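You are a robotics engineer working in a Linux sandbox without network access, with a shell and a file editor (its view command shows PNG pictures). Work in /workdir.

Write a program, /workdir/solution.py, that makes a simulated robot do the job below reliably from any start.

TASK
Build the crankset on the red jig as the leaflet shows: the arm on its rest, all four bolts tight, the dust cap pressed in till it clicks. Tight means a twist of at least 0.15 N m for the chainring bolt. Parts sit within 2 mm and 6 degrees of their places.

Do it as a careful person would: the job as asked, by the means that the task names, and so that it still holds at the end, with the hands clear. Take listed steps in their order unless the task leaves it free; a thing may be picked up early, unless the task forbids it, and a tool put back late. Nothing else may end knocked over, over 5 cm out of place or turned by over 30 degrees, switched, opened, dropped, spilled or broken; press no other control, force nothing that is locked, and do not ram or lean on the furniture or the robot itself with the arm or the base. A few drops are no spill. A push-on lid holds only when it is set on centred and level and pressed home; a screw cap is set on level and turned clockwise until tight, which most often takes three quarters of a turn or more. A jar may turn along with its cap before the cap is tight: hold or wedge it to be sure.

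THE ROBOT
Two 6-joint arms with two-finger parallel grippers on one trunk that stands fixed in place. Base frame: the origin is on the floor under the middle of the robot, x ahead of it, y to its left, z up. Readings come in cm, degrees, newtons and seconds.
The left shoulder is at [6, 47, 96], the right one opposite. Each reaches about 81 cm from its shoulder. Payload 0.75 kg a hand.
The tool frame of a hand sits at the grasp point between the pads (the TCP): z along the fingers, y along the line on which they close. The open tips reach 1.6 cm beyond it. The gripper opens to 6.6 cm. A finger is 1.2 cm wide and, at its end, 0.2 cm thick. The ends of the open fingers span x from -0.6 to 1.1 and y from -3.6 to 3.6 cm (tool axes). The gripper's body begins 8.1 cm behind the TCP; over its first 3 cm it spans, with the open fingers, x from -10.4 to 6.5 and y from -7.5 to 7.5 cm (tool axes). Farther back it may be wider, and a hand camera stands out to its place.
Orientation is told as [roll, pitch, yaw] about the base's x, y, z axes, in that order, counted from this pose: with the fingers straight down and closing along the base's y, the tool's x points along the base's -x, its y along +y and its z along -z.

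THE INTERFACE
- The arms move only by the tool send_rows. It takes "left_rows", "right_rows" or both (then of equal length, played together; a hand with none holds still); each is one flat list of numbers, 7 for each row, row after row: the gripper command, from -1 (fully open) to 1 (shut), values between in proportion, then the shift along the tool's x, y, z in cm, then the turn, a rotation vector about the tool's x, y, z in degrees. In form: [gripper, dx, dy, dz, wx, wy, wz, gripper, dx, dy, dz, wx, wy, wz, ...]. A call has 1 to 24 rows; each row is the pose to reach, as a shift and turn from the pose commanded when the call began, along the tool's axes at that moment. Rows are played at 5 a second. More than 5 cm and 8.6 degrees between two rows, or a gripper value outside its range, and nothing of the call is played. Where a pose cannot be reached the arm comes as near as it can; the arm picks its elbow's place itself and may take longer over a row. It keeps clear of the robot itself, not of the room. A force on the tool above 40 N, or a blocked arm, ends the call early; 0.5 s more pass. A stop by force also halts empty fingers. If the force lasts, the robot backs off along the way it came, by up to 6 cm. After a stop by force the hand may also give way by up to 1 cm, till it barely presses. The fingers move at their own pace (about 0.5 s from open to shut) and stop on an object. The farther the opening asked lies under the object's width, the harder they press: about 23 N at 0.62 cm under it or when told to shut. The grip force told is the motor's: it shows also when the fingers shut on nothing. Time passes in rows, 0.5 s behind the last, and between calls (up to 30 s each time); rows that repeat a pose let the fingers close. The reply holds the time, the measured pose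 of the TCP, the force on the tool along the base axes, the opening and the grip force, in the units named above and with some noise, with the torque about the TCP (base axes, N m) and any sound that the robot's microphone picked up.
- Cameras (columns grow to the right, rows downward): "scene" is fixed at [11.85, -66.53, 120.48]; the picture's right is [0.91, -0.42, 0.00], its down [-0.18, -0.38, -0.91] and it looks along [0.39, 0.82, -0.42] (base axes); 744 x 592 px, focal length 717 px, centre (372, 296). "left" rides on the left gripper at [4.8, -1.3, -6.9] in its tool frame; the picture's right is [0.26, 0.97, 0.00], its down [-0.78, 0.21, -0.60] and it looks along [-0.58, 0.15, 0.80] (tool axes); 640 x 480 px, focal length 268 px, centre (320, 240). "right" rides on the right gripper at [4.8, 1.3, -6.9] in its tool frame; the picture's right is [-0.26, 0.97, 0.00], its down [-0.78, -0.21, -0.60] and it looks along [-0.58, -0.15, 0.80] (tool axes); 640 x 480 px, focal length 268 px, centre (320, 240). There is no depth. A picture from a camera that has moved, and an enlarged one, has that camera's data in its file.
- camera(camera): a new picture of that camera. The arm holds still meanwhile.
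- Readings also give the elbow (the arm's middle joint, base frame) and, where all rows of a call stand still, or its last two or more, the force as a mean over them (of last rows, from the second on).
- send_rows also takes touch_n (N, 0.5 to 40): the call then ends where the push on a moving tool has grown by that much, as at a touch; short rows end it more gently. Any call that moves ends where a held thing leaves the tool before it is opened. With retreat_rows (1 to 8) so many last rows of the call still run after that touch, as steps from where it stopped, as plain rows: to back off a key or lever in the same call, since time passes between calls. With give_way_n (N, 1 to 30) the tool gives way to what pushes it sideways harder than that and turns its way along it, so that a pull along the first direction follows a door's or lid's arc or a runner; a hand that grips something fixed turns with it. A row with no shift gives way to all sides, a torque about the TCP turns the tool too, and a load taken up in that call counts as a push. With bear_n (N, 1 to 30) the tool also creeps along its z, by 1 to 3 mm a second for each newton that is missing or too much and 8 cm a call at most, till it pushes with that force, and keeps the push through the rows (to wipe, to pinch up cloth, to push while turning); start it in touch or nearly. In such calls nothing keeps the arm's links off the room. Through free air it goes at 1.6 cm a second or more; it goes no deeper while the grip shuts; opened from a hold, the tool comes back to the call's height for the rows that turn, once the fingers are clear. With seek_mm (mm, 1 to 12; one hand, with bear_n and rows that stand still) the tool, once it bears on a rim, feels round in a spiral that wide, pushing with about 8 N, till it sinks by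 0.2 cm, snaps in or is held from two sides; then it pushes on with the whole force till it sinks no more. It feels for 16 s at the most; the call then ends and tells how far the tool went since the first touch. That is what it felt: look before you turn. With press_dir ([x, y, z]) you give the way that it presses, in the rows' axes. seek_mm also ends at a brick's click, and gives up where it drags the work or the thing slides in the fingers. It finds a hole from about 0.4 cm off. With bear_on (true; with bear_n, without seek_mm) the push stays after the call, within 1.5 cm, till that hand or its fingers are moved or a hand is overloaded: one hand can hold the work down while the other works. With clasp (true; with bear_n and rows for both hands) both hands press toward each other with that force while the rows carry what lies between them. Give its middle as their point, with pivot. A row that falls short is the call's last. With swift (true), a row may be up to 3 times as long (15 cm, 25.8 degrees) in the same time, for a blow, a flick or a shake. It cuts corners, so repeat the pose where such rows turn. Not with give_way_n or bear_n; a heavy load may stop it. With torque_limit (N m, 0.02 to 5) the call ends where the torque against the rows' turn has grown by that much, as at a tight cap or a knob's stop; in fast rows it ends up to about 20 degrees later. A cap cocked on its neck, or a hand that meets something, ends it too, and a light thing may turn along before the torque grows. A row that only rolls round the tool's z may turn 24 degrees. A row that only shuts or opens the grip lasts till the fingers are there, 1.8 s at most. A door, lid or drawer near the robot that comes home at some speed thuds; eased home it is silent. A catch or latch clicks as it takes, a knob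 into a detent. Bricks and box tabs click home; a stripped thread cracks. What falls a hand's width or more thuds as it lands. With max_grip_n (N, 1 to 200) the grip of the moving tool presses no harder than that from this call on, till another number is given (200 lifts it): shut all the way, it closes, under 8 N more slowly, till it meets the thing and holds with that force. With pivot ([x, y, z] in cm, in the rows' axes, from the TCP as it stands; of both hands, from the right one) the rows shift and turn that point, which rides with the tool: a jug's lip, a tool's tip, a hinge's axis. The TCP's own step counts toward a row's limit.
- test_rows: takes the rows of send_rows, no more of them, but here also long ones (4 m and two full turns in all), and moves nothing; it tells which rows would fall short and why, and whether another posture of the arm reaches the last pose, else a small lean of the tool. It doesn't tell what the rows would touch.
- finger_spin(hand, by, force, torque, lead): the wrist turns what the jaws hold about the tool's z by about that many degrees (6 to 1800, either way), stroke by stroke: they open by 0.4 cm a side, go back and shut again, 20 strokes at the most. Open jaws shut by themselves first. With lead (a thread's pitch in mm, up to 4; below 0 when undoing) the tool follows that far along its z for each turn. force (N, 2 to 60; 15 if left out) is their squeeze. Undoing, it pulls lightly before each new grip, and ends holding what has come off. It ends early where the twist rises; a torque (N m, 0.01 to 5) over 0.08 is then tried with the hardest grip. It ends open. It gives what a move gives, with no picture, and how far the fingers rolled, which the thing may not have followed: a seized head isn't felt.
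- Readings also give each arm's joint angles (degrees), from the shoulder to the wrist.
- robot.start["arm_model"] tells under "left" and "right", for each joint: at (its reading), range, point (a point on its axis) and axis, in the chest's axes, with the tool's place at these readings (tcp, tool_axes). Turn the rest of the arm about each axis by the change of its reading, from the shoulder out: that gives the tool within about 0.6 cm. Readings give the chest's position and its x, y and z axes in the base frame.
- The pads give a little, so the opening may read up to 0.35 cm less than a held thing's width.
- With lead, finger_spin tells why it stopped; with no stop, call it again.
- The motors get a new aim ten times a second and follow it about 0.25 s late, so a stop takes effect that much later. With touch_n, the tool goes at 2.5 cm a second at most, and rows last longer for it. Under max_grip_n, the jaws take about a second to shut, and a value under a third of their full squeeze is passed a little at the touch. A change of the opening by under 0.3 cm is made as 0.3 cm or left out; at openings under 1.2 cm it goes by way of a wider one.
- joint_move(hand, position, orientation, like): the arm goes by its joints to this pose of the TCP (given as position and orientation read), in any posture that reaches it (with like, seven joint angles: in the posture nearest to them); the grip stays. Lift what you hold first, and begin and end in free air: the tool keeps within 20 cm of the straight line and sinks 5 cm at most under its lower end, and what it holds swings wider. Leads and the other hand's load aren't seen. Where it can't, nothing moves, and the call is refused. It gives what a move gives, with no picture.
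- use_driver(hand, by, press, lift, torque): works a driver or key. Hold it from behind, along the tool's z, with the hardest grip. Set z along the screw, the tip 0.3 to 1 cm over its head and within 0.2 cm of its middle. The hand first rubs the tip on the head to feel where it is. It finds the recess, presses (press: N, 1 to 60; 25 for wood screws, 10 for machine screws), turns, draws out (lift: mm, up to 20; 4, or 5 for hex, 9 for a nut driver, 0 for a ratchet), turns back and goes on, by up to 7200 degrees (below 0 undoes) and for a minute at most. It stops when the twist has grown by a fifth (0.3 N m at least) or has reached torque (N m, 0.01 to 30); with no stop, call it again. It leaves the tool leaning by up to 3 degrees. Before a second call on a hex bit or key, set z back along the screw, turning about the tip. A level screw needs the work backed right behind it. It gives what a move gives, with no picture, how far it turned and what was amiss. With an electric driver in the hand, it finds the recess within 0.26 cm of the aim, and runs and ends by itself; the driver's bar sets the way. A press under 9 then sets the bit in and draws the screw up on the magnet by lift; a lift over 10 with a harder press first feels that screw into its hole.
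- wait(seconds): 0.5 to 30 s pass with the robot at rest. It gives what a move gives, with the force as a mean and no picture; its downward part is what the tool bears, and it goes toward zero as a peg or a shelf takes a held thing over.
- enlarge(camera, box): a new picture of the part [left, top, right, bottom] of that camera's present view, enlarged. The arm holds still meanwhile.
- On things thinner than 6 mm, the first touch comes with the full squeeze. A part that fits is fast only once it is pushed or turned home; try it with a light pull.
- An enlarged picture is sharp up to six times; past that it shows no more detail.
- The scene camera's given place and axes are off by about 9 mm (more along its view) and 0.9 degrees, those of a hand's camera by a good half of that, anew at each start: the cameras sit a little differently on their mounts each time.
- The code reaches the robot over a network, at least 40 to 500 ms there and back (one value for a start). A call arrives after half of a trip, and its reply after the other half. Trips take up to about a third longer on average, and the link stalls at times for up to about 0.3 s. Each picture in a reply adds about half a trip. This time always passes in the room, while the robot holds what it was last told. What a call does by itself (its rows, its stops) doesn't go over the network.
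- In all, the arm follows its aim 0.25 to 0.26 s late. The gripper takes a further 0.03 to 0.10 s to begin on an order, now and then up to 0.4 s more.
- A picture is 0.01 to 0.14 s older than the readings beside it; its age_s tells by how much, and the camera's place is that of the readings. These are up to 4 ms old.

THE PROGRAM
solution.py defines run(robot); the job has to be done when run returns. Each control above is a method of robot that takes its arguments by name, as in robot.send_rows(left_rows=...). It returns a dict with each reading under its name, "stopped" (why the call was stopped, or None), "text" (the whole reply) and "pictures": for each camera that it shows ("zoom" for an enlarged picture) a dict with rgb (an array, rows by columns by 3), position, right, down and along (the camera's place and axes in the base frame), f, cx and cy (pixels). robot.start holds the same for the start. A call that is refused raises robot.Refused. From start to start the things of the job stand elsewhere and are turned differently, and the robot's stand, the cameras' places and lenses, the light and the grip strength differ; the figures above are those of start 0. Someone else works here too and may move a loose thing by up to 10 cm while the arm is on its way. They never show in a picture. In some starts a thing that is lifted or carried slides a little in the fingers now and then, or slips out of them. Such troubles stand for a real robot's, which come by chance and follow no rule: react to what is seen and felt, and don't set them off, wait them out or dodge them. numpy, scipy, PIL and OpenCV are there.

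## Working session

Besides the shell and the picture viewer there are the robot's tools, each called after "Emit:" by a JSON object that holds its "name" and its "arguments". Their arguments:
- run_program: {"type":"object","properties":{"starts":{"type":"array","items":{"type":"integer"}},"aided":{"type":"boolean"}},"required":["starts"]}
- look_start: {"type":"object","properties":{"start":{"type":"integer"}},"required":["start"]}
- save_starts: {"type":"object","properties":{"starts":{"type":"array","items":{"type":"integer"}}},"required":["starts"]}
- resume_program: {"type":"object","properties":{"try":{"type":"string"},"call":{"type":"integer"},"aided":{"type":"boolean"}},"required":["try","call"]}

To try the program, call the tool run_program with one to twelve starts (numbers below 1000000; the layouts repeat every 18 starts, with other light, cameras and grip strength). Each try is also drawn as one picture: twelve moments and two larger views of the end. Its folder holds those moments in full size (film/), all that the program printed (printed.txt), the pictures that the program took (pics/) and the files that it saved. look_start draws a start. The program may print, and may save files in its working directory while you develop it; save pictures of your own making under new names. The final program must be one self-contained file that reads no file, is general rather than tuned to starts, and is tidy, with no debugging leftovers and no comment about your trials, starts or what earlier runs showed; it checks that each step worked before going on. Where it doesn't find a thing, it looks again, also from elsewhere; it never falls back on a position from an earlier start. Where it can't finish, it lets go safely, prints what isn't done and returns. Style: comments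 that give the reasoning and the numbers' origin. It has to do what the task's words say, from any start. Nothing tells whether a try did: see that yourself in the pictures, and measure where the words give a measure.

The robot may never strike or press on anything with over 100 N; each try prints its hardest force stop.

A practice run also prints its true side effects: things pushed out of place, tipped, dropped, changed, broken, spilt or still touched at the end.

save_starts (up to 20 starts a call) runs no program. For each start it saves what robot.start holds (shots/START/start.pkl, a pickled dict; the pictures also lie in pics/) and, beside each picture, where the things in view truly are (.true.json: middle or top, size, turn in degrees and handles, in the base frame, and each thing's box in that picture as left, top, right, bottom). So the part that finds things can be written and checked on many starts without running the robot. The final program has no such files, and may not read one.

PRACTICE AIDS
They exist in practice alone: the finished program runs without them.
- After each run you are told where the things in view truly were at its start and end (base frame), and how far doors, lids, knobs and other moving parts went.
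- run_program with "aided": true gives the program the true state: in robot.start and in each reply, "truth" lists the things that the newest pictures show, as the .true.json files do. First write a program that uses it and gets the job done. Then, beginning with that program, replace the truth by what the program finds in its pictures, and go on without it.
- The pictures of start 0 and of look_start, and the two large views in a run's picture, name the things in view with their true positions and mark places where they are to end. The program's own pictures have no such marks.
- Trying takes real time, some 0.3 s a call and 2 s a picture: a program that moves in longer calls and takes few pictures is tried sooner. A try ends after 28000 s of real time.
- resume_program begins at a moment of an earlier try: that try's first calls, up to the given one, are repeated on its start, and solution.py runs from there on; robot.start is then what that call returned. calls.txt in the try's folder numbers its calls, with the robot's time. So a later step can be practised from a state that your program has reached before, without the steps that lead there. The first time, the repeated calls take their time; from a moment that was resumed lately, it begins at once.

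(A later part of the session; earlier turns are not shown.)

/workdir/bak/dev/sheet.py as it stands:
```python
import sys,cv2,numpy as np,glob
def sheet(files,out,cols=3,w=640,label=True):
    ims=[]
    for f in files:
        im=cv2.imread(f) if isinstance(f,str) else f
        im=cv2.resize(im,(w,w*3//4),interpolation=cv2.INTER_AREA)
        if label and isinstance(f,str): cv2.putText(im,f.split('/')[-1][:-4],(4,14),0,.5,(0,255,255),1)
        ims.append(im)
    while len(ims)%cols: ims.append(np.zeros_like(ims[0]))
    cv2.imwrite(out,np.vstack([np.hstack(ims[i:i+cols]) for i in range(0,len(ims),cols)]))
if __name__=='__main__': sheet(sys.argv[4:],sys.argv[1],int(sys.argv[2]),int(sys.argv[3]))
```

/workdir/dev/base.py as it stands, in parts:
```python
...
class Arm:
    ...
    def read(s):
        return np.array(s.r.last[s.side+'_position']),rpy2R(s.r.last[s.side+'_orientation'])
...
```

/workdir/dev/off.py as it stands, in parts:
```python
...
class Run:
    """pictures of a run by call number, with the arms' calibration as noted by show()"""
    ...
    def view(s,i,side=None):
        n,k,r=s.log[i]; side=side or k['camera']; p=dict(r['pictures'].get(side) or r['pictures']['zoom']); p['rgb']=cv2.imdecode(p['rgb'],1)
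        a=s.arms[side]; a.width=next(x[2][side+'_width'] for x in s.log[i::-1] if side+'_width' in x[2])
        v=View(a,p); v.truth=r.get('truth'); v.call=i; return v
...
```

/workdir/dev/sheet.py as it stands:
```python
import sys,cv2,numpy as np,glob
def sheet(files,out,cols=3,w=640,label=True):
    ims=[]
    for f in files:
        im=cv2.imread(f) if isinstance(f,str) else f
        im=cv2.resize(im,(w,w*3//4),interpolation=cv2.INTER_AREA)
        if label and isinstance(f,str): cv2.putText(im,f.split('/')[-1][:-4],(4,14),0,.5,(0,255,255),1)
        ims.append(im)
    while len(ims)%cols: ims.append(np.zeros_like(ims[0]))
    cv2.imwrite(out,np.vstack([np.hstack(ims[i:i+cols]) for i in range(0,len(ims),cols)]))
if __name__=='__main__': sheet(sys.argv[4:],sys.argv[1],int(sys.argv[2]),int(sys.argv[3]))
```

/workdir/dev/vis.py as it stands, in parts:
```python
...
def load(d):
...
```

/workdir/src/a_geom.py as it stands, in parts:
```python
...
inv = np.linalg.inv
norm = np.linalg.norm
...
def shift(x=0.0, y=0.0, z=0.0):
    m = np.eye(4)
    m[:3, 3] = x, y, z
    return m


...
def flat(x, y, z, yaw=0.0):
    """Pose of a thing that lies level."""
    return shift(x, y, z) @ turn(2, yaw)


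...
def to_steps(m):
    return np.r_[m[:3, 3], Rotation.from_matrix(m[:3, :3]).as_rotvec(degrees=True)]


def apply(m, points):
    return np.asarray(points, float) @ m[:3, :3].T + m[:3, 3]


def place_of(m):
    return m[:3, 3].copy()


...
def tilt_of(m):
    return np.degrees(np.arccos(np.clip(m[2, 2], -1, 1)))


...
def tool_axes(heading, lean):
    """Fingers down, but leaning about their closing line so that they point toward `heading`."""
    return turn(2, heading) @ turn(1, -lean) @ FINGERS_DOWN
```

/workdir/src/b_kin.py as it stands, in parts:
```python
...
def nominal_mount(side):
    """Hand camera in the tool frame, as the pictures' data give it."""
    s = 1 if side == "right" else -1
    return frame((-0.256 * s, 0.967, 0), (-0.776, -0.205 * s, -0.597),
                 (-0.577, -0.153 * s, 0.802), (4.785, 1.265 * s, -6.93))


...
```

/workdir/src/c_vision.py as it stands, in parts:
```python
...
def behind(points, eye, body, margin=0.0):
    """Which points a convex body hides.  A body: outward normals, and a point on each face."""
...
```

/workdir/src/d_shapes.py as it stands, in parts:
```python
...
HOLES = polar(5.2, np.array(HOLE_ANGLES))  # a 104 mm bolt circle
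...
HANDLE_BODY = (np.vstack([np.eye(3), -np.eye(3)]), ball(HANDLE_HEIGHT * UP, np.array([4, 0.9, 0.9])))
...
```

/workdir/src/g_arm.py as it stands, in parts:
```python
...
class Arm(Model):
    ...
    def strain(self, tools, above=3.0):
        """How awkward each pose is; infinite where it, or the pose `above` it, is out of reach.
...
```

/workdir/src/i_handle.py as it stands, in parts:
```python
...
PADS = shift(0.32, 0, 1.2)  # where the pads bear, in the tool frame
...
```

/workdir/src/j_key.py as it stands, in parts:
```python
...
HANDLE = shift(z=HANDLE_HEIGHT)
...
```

View /tmp/b.png

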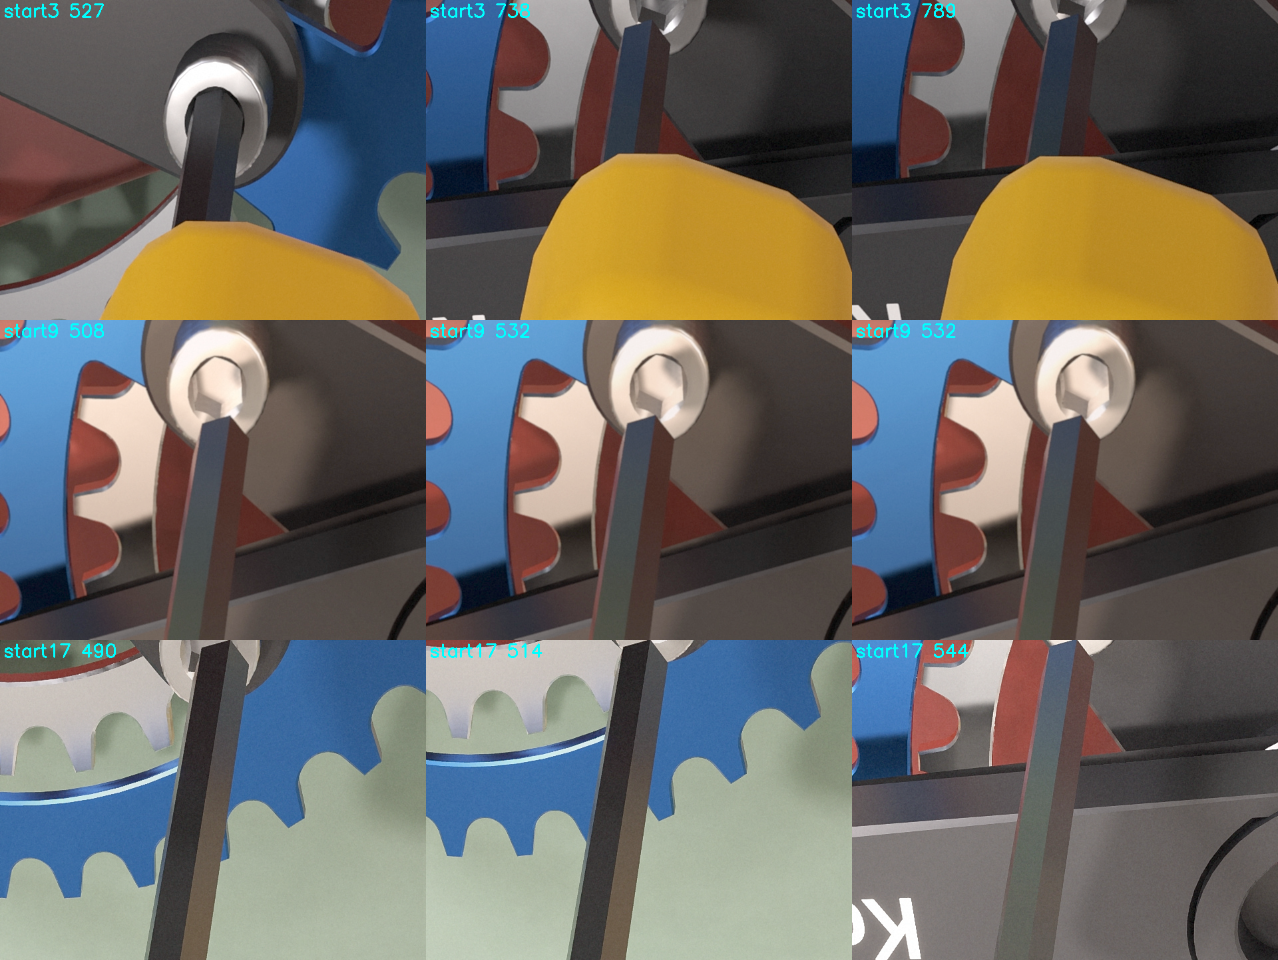

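```bash
cd /workdir; for s in 3 4 9 17; do echo "--- $s"; sed -n '/running down/,/== 23/p' runs/034_start$s/dbg.txt | grep "wring\|strokes\|  head\|MISHAP\|crown" | sed 's/np.float64//g; s/np.int64//g; s/^\[\([0-9]*\) [0-9]* \([0-9]*m\)\] */\1 \2 /' | grep -v crown | cut -c1-120; done; grep -B6 -A6 "left arm stopped" runs/034_start17/dbg.txt | cut -c1-130;  grep -B7 -A3 "crank is not seated" runs/034_start3/dbg.txt | cut -c1-130; grep -A8 "== 31" runs/034_start3/dbg.txt | cut -c1-130
```

```text
--- 3
390 22m strokes ((1.906001171222683), (10), (340), (240))
392 23m head 0.908 [-0.08  0.16  0.9  -0.02  0.    0.  ]
405 30m head 0.745 0.423 [ 0.05 -0.11  0.2 ] phase 26.832
407 30m head 0.693 0.485 [-0.1  -0.04  0.25] phase 46.715
407 30m wring False 1.16 25.4 0.023 -39.917 [(16.0, 0, 78.7), (27.0, 0, 78.0)]
412 31m head 0.695 0.504 [ 0.01 -0.11  0.18] phase 40.968
414 31m head 0.757 0.459 [ 0.05 -0.02  0.08] phase 29.389
414 31m wring True 1.2 24.9 0.006 -39.627 [(-62.0, 0, 78.6), (27.0, 0, 78.0)]
420 31m head 0.806 [ 0.03 -0.05  0.1  -0.04 -0.03  0.  ]
434 33m strokes ((2.547641567567281), (0), (170), (100))
436 33m head 0.969 [ 0.03 -0.04  0.82 -0.01 -0.03 -0.  ]
450 37m head 0.845 0.616 [-0.02 -0.02  0.16] phase 18.244
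452 37m head 0.782 0.555 [ 0.09 -0.07  0.11] phase 42.898
452 37m wring False 1.19 25.6 -0.1 -39.857 [(131.0, 1, 78.7), (-31.0, 2, 78.0)]
457 38m head 0.808 0.584 [-0.03 -0.03  0.08] phase 36.314
459 39m head 0.769 0.522 [ 0.04 -0.01  0.09] phase 57.696
459 39m wring False 1.06 24.3 -0.119 -39.679 [(-33.0, 0, 78.6), (-31.0, 0, 78.0)]
464 40m head 0.811 0.53 [ 0.03 -0.03  0.06] phase 37.628
466 40m head 0.77 0.55 [ 0.02 -0.01  0.06] phase 11.684
466 40m wring False 1.18 24.8 -0.19 -38.893 [(-79.0, 0, 78.6), (-31.0, 0, 78.0)]
471 41m head 0.789 0.543 [ 0.02 -0.02  0.06] phase 11.552
473 41m head 0.75 0.576 [0.   0.01 0.1 ] phase 8.178
473 41m wring True 1.15 25.1 -0.181 -38.534 [(-82.0, 0, 78.6), (-32.0, 0, 78.0)]
479 42m head 0.888 [-0.01  0.04  0.08  0.02  0.01 -0.  ]
--- 4
425 23m strokes ((5.943935397372002), (15), (60), (20))
427 23m head 0.888 [-0.04 -0.03  0.86  0.02 -0.04 -0.  ]
445 36m head 0.722 0.412 [ 0.09 -0.21  0.24] phase 33.277
447 36m head 0.659 0.424 [-0.08  0.02  0.26] phase 47.975
447 36m wring False 1.14 32.1 0.011 -39.918 [(-162.0, 0, 78.7), (147.0, 0, 78.0)]
453 38m head 0.657 0.457 [ 0.01 -0.12  0.14] phase 56.268
455 38m head 0.646 0.475 [-0.05  0.04  0.2 ] phase 30.6
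455 38m wring False 1.06 31.9 0.029 -39.69 [(2.0, 0, 78.6), (147.0, 0, 78.0)]
461 39m head 0.699 0.477 [ 0.02 -0.05  0.15] phase 49.024
463 39m head 0.677 0.488 [-0.06  0.03  0.16] phase 35.829
463 39m wring True 1.06 32.4 -0.146 -38.958 [(-54.0, 0, 78.6), (147.0, 0, 78.0)]
468 40m head 0.898 [ 0.05 -0.01  0.1   0.02 -0.06  0.  ]
494 42m strokes ((1.508920918994304), (0), (260), (110))
496 42m head 0.908 [0.03 0.02 0.87 0.01 0.02 0.  ]
509 46m head 0.77 0.49 [ 0.04 -0.06  0.09] phase 25.252
511 47m head 0.818 0.493 [ 0.04 -0.04  0.15] phase 8.219
511 47m wring False 1.2 32.6 -0.171 -38.837 [(-82.0, 0, 78.6), (-155.0, 0, 78.0)]
516 47m head 0.866 0.484 [ 0.02 -0.02  0.12] phase 8.433
518 48m head 0.795 0.523 [ 0.01 -0.01  0.12] phase 7.055
518 48m wring True 1.18 31.9 -0.201 -38.725 [(-83.0, 0, 78.6), (-155.0, 0, 78.0)]
524 48m head 0.867 [ 0.04 -0.02  0.15 -0.01  0.04  0.  ]
--- 9
348 21m strokes ((1.9502266948361417), (10), (330), (230))
350 21m head 0.816 [-0.03  0.07  0.88 -0.04  0.   -0.  ]
363 29m head 0.657 0.545 [-0.04 -0.11  0.18] phase 5.157
365 29m head 0.63 0.513 [-0.09 -0.02  0.16] phase 31.943
365 29m wring False 1.12 21.0 0.03 -40.015 [(2.0, 0, 78.6), (27.0, 0, 78.0)]
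370 30m head 0.734 0.575 [ 0.01 -0.1   0.11] phase 48.277
372 30m head 0.589 0.499 [-0.08 -0.02  0.14] phase 46.341
372 30m wring True 1.19 21.3 -0.081 -38.973 [(-44.0, 0, 78.6), (27.0, 0, 78.0)]
378 31m head 0.765 [-0.   -0.02  0.12 -0.04 -0.02 -0.  ]
405 33m strokes ((2.8113698605007524), (10), (160), (90))
407 33m head 0.929 [ 0.07 -0.05  0.85  0.04  0.01 -0.  ]
421 37m head 0.697 0.572 [ 0.03 -0.1   0.23] phase 6.833
423 37m head 0.717 0.534 [-0.03 -0.04  0.18] phase 27.456
423 37m wring False 1.22 20.9 0.029 -39.615 [(177.0, 1, 78.7), (89.0, 1, 78.0)]
428 38m head 0.793 0.558 [ 0.04 -0.06  0.09] phase 19.118
430 38m head 0.564 0.438 [-0.14 -0.01  0.22] phase 39.406
430 38m wring False 1.16 20.9 -0.022 -39.408 [(10.0, 0, 78.7), (89.0, 0, 78.0)]
435 39m head 0.757 0.653 [-0.01 -0.02  0.12] phase 3.147
437 40m head 0.646 0.489 [-0.06  0.01  0.17] phase 0.626
437 40m wring True 1.19 21.1 -0.112 -39.266 [(-32.0, 0, 78.6), (89.0, 0, 78.0)]
443 40m head 0.816 [-0.03 -0.01  0.1   0.03  0.    0.  ]
--- 17
371 21m strokes ((2.7581381585147575), (20), (340), (240))
373 21m head 0.837 [-0.1   0.06  0.84 -0.04 -0.03  0.  ]
386 29m head 0.718 0.444 [ 0.1  -0.1   0.17] phase 7.901
388 29m head 0.756 0.46 [ 0.13 -0.    0.12] phase 43.337
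388 29m wring False 1.06 27.1 0.028 -39.964 [(73.0, 1, 78.7), (-30.0, 1, 78.0)]
393 30m head 0.597 0.434 [-0.04 -0.14  0.16] phase 57.914
395 31m head 0.557 0.369 [-0.13  0.03  0.21] phase 46.815
395 31m wring True 1.06 27.1 0.003 -39.701 [(-105.0, 0, 78.6), (-33.0, 0, 78.0)]
401 31m head 0.847 [ 0.03 -0.06  0.11 -0.05 -0.03 -0.  ]
433 33m strokes ((2.6973419895335486), (10), (160), (90))
435 33m head 0.98 [ 0.04 -0.06  0.78  0.02  0.03 -0.  ]
449 38m head 0.764 0.554 [ 0.08 -0.15  0.18] phase 4.752
451 38m head 0.791 0.511 [-0.02 -0.06  0.18] phase 24.157
451 38m wring False 1.2 26.9 0.016 -39.938 [(114.0, 1, 78.7), (-151.0, 1, 78.0)]
456 38m head 0.74 0.525 [ 0.   -0.09  0.11] phase 17.687
458 39m head 0.729 0.446 [ 0.04 -0.03  0.02] phase 47.78
458 39m wring False 1.06 26.7 -0.088 -38.955 [(-42.0, 0, 78.6), (-151.0, 0, 78.0)]
463 39m head 0.748 0.535 [-0.02 -0.08  0.12] phase 47.524
465 40m head 0.654 0.42 [-0.05 -0.01  0.15] phase 46.943
465 40m wring True 1.06 27.2 -0.094 -39.26 [(-43.0, 0, 78.6), (-151.0, 0, 78.0)]
471 40m head 0.786 [ 0.01  0.03  0.11  0.03 -0.   -0.  ]
[256 474 15m]   plan left 1.046 lean 20
[258 478 15m]   sight spacer 0.99 [-0.19  0.35 -0.04  0.03  0.03  0.  ]
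[258 478 15m]   plan left 1.01 lean 20
[260 482 15m]      tap [0.05 0.28 0.76] 0.201
[261 484 15m]      tap [-0.39 -0.38  0.89] -0.412
[262 485 15m]      tap [ 0.75 -0.27  0.58] 0.026
[263 486 15m] MISHAP the left arm stopped: stopped in row 1 (left hand): the force on the tool passed its limit at 40 N (the readi
[268 491 15m]   way 1.418 left False
[268 491 15m]   plan left 1.418 lean 20
[270 493 15m]   sight spacer 0.99 [ 0.75  0.17 -0.04 -0.01  0.    0.  ]
[270 493 15m]   plan left 1.702 lean 20
[272 496 15m]   gripped [-0.15 -0.1  -0.04 -0.35] width 1.43 27.4
[275 500 15m]   load 0.962 [-0.07 -0.01  0.06 -0.11 -0.36 -0.  ]
[345 644 19m]      tap [-0.72  0.81 -1.11] -0.069
[347 646 20m]   load 0.534 [ 0.34 -0.04  0.14  1.24  0.72 -0.24]
[347 646 20m]   load 0.637 [ 0.35 -0.01  0.14  2.03  0.49 -0.05]
[347 646 20m]   mark 0.303 [-0.01 -0.09  0.17  0.03 -0.04 -0.06] tilt 2.427
[349 649 20m]      tap [ 0.47 -0.12  2.24] 0.155
[350 650 20m]   seat 0.224 0.38
[353 653 20m]   sight crank 0.653 [-0.03 -0.16  0.3   0.24  1.33 -0.08]
[353 653 20m] MISHAP the crank is not seated
[360 662 20m]   jig 0.351 [ 0.04  0.05  0.04 -0.11  0.36 -0.2 ]
[360 662 20m]   way 1.274 left False
[360 662 20m]   plan left 1.274 lean 10
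[807 1385 67m] == 31 dust cap
[807 1385 67m]   way 10.912 right (array([37.,  5., 74.]), np.float64(0.0))
[807 1385 67m]   plan right 8.243 lean 50
[809 1393 67m]   sight dust cap 0.821 [-0.   -0.03  0.2   0.07 -0.   -0.  ]
[809 1393 67m]   plan right 8.244 lean 50
[811 1396 67m]      tap [0.84 0.72 1.87] 0.125
[812 1398 67m]      tap [-0.69  0.94  0.19] 0.244
[813 1399 67m]   gripped [-0.1   0.06  0.02  0.24] width 2.66 25.5
[816 1407 68m] MISHAP the right hand has not arrived
```

```bash
cd /workdir; cat > /tmp/q.py <<'E'
exec(open('dev/off.py').read())
def row(mount,held,p):
    c=apply(inv(mount)@held,np.array(p,float)); return 240+268*c[1]/c[2]
def hid(mount,held):
    eye=place_of(inv(held)@mount); z=np.arange(0,9,.1); h=behind(np.c_[0*z,0*z,z],eye,HANDLE_BODY); return z[h][0] if h.any() else 9
for d in ('034_start3','034_start4','034_start9','034_start17'):
    r=Run(d); S=[s for s in r.shows if s[1]=='load' and s[3]=='left' and s[7][0][2,3]>80.8 and s[2]>430]
    a=r.arms['left']
    for s in S:
        v=r.view(s[2],'left'); held=inv(v.tool)@s[7][0]
        if norm(held[:3,3])>8: break
    eye=place_of(inv(held)@a.mount)
    print(d,'mount',to_steps(inv(nominal_mount('left'))@a.mount),'lean %.1f'%(180-tilt_of(held)),'tip row %.0f'%row(a.mount,held,(0,0,0)),'hid from %.1f'%hid(a.mount,held),'eye',eye,'pads',place_of(inv(held)@PADS))
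    for dx in(-.3,.3):
      print('   dx',dx,[(l,int(row(a.mount,inv(g),(0,0,0))),round(float(hid(a.mount,inv(g))),1)) for l in range(20,45,4) for g in [shift(dx)@HANDLE@tool_axes(180,l)@shift(-0.32,0,-0.9)]])
class F: pass
POSTS={0:(58,26.4),1:(53,21.4),4:(50,13.8),5:(48,26.4),6:(44.5,8.4),7:(48,16.4),8:(59.5,13.6),9:(48,11.4),10:(49.8,9.2),14:(58,21.4)}
r=F(); r.start=pickle.load(open('shots/0/start.pkl','rb')); L=Arm(r,'left')
yaws=np.arange(0,360,5)
for k,p in POSTS.items():
    out=[]
    for l in(24,28,32,36):
        g=shift(-.3)@HANDLE@tool_axes(180,l)@shift(-0.32,0,-0.9); w=[]
        for h in HOLES:
            c=L.strain(np.array([flat(p[0]+h[0],p[1]+h[1],80.5,y)@g for y in yaws]),.5); w.append('%d/%.0f'%((c<9).sum()*5,c.min()))
        out.append('%d: '%l+' '.join(w))
    print(k,' | '.join(out))
E
python3 /tmp/q.py
```

```text
034_start3 mount [0.18 0.37 0.63 0.29 0.68 0.2 ] lean 27.6 tip row 19 hid from 2.0 eye [ 6.75  1.04 15.55] pads [-0.3   0.05 10.39]
   dx -0.3 [(20, 44, 0.0), (24, 28, 0.0), (28, 11, 1.4), (32, -7, 3.0), (36, -27, 4.2), (40, -49, 5.3), (44, -74, 6.1)]
   dx 0.3 [(20, 57, 0.0), (24, 41, 1.5), (28, 24, 3.0), (32, 7, 4.2), (36, -11, 5.1), (40, -32, 6.0), (44, -54, 6.7)]
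034_start4 mount [-0.25  0.5  -0.34  0.09 -0.11 -0.51] lean 27.6 tip row 27 hid from 2.6 eye [ 7.29  1.31 16.14] pads [-0.49  0.   10.37]
   dx -0.3 [(20, 53, 0.0), (24, 38, 0.8), (28, 23, 2.5), (32, 6, 3.8), (36, -11, 4.9), (40, -30, 5.8), (44, -51, 6.5)]
   dx 0.3 [(20, 64, 0.6), (24, 50, 2.3), (28, 35, 3.6), (32, 19, 4.7), (36, 2, 5.5), (40, -15, 6.3), (44, -35, 6.9)]
034_start9 mount [-0.07 -0.15  0.14  0.17  0.03  0.15] lean 28.0 tip row 33 hid from 3.7 eye [ 7.26  1.21 15.16] pads [-0.43 -0.01 10.26]
   dx -0.3 [(20, 59, 0.0), (24, 44, 1.7), (28, 28, 3.2), (32, 11, 4.4), (36, -6, 5.4), (40, -26, 6.2), (44, -48, 7.0)]
   dx 0.3 [(20, 71, 1.7), (24, 56, 3.1), (28, 41, 4.3), (32, 25, 5.2), (36, 7, 6.0), (40, -10, 6.7), (44, -30, 7.3)]
034_start17 mount [ 0.04  0.19 -0.52 -0.91  0.03  0.14] lean 31.9 tip row 9 hid from 4.6 eye [ 7.98  1.16 15.4 ] pads [-0.53  0.03 10.48]
   dx -0.3 [(20, 54, 0.2), (24, 39, 2.0), (28, 23, 3.5), (32, 7, 4.6), (36, -10, 5.5), (40, -29, 6.3), (44, -50, 7.0)]
   dx 0.3 [(20, 65, 1.9), (24, 51, 3.3), (28, 36, 4.4), (32, 20, 5.3), (36, 3, 6.1), (40, -14, 6.7), (44, -33, 7.3)]
0 24: 150/0 265/0 210/0 115/0 | 28: 155/0 250/0 210/0 125/0 | 32: 160/0 240/0 205/0 130/0 | 36: 160/0 235/0 200/0 135/0
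1 24: 195/0 320/0 245/0 145/0 | 28: 190/0 310/0 235/0 155/0 | 32: 190/0 280/0 225/0 155/0 | 36: 190/0 270/0 220/0 155/0
4 24: 180/0 295/0 200/0 120/0 | 28: 180/0 275/0 200/0 130/0 | 32: 180/0 260/0 200/0 140/0 | 36: 180/0 250/0 195/0 140/0
5 24: 315/0 310/0 310/0 250/0 | 28: 305/0 310/0 310/0 240/0 | 32: 280/0 310/0 310/0 230/0 | 36: 265/0 310/1 320/1 230/0
6 24: 205/0 315/0 205/0 130/0 | 28: 195/0 285/0 195/0 135/0 | 32: 195/0 265/0 195/0 145/0 | 36: 195/0 255/0 195/0 145/0
7 24: 230/0 315/0 260/0 170/0 | 28: 225/0 315/0 250/0 170/0 | 32: 215/0 315/0 240/0 170/0 | 36: 215/0 300/1 230/0 170/0
8 24: 30/2 155/0 90/1 0/inf | 28: 70/1 155/0 105/0 0/inf | 32: 90/0 160/0 115/0 0/inf | 36: 100/0 165/0 120/0 40/2
9 24: 185/0 295/0 200/0 125/0 | 28: 185/0 275/0 195/0 130/0 | 32: 185/0 260/0 195/0 135/0 | 36: 185/0 245/0 195/0 140/0
10 24: 145/0 235/0 160/0 70/1 | 28: 155/0 225/0 165/0 90/0 | 32: 155/0 220/0 165/0 105/0 | 36: 155/0 215/0 165/0 115/0
14 24: 130/0 230/0 175/0 75/1 | 28: 135/0 225/0 175/0 90/0 | 32: 140/0 215/0 175/0 105/0 | 36: 145/0 215/0 175/0 110/0
```

```bash
cd /workdir; cat > /tmp/q.py <<'E'
exec(open('dev/off.py').read())
for d in ('034_start9','034_start17','034_start3','034_start4'):
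    r=Run(d); print(d,[(i,y['heard']) for i,(n,k,y) in enumerate(r.log) if y.get('heard')])
    if d[-1] in '97':
      for i in range(len(r.log)-14,len(r.log)):
        n,k,y=r.log[i]; t=[t for t in y.get('truth') or [] if t['name']=='dust cap']
        if t: print('  ',i,n,t[0]['centre'],t[0]['tilt'],t[0]['foot_top_z'],y.get('left_contact_force'))
E
python3 /tmp/q.py; grep -A30 "== 31" runs/034_start17/dbg.txt | cut -c1-110 | grep -v "^chest\|^left\|^right"; cat dev/t5.py
```

```text
034_start9 [(570, 'snap')]
   561 enlarge [48.3, 11.4, 83.6] 0 [82.9, 84.2] None
   562 send_rows [48.0, 11.3, 82.4] 1 [81.7, 83.1] [-1.0, 1.6, 4.4]
   563 send_rows [48.0, 11.4, 82.1] 0 [81.5, 82.8] [5.1, -4.8, 1.4]
   564 send_rows [48.0, 11.4, 82.1] 0 [81.5, 82.8] [1.6, -0.7, -6.6]
   565 enlarge [48.0, 11.4, 82.1] 0 [81.5, 82.8] None
   566 send_rows [48.0, 11.4, 82.1] 0 [81.5, 82.8] [-11.2, 9.2, 0.8]
   567 enlarge [48.0, 11.4, 82.1] 0 [81.5, 82.8] None
   568 send_rows [48.0, 11.4, 82.1] 0 [81.5, 82.8] [0.8, -1.8, 3.8]
   569 send_rows [48.0, 11.4, 82.1] 0 [81.5, 82.8] [1.5, -0.5, 4.7]
   570 send_rows [48.0, 11.3, 82.1] 0 [81.5, 82.8] [-4.2, 4.5, -1.7]
   571 send_rows [48.0, 11.3, 82.1] 0 [81.5, 82.8] [2.0, -1.9, -7.3]
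   572 send_rows [48.0, 11.3, 82.1] 0 [81.5, 82.8] [3.0, -1.9, 0.9]
   573 enlarge [48.0, 11.3, 82.1] 0 [81.5, 82.8] None
   574 send_rows [48.0, 11.3, 82.1] 0 [81.5, 82.8] [8.0, 0.1, -0.6]
034_start17 [(583, 'snap')]
   574 send_rows [58.0, 21.4, 82.4] 0 [81.8, 83.1] [-1.9, -0.4, 3.1]
   575 send_rows [58.0, 21.4, 82.3] 0 [81.6, 83.0] [-8.6, 4.4, 2.1]
   576 send_rows [58.0, 21.4, 82.1] 0 [81.5, 82.8] [-5.5, 3.3, 2.2]
   577 send_rows [58.0, 21.4, 82.1] 0 [81.5, 82.8] [1.7, -0.4, -5.6]
   578 enlarge [58.0, 21.4, 82.1] 0 [81.5, 82.8] None
   579 send_rows [58.0, 21.4, 82.1] 0 [81.5, 82.8] [15.7, -7.9, -2.6]
   580 enlarge [58.0, 21.4, 82.1] 0 [81.5, 82.8] None
   581 send_rows [58.0, 21.4, 82.1] 0 [81.5, 82.8] [1.4, -0.5, 4.0]
   582 send_rows [58.0, 21.4, 82.1] 0 [81.5, 82.8] [1.9, -0.1, 4.4]
   583 send_rows [58.0, 21.4, 82.0] 0 [81.3, 82.7] [-4.8, 2.2, -3.0]
   584 send_rows [58.0, 21.4, 82.0] 0 [81.3, 82.7] [2.6, -0.9, -6.4]
   585 send_rows [58.0, 21.4, 82.0] 0 [81.3, 82.7] [8.7, -4.6, -2.0]
   586 enlarge [58.0, 21.4, 82.0] 0 [81.3, 82.7] None
   587 send_rows [58.0, 21.4, 82.0] 0 [81.3, 82.7] [7.6, 1.4, 0.6]
034_start3 []
034_start4 [(652, 'thud')]
[563 1016 45m] == 31 dust cap
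[563 1016 45m]   way 0.428 left False
[565 1022 45m]   plan left 0.428 lean 10
[567 1026 46m]   sight dust cap 0.972 [ 0.14  0.27 -0.18  0.05  0.03 -0.  ]
[567 1026 46m]   plan left 0.428 lean 10
[569 1029 46m]   gripped [-0.03 -0.11 -0.01 -0.11] width 2.63 27.4
[572 1034 46m]   load 0.978 [ 0.06  0.    0.04  0.06  0.45 -0.  ]
[572 1034 46m]   mark 0.471 [-0.04  0.09 -0.17 -0.    0.03 -0.  ] tilt 0.4
[573 1035 46m]      tap [-0.81  0.44  0.26] -0.009
[574 1037 46m]      tap [-0.01  0.16  0.86] 0.085
[575 1039 46m]      tap [0.97 0.51 1.76] 0.081
[578 1042 46m]   sight dust cap 0.849 [ 0.01 -0.02 -0.16  0.    0.02  0.  ]
[578 1042 46m] == 32 pressing the dust cap in
[578 1042 46m]   plan left 0.502 lean 15
[580 1043 46m]   sight dust cap 0.925 [ 0.03  0.03 -0.21 -0.    0.01  0.  ]
[583 1049 47m]   pressed 8 [ 0.18 -0.04  0.19  0.88] chest position: [-0.02, -0.01, 95.99]
heard: snap
stops so far: 1, the hardest at 40 N
[586 1051 47m]   sight dust cap 0.925 [-0.    0.02 -0.3   0.01  0.02 -0.  ]
[587 1055 47m] END
exec(open('dev/off.py').read())
L=[]
def dbg(*a): L.append(a)
for d in ('033_start51','033_start48'):
    R=Run(d); heads=[n for n in R.shows if n[1]=='head']
    for i,(n,k,r) in enumerate(R.log):
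        if n=='enlarge' and k['camera']=='left' and i>heads[0][2] and R.log[i-1][2].get('left_width',9)<1.3 and not any(s[2]==i for s in R.shows):
            h=[s for s in heads if s[2]<i][-1][7][0]; seat=flat(*h[:2,3],74+BOLT_SEAT)
            v=R.view(i,'left'); t=min([t for t in v.truth if t['name']=='chainring bolt'],key=lambda t:norm(np.array(t['centre'][:2])-seat[:2,3]))
            L.clear()
            try: p=Mechanic.see_head(None,v,seat,(0.0,0.25,0.5)); print(d[-2:],i,'%.2f %.2f'%(L[0][1],L[1][1]),L[1][3],'err %.0f'%wrap(yaw_of(p)-t['yaw']-30,60),t['foot_top_z'][0],end=' | ')
            except Mishap: print(d[-2:],i,'FAIL',end=' | ')
    print()
```

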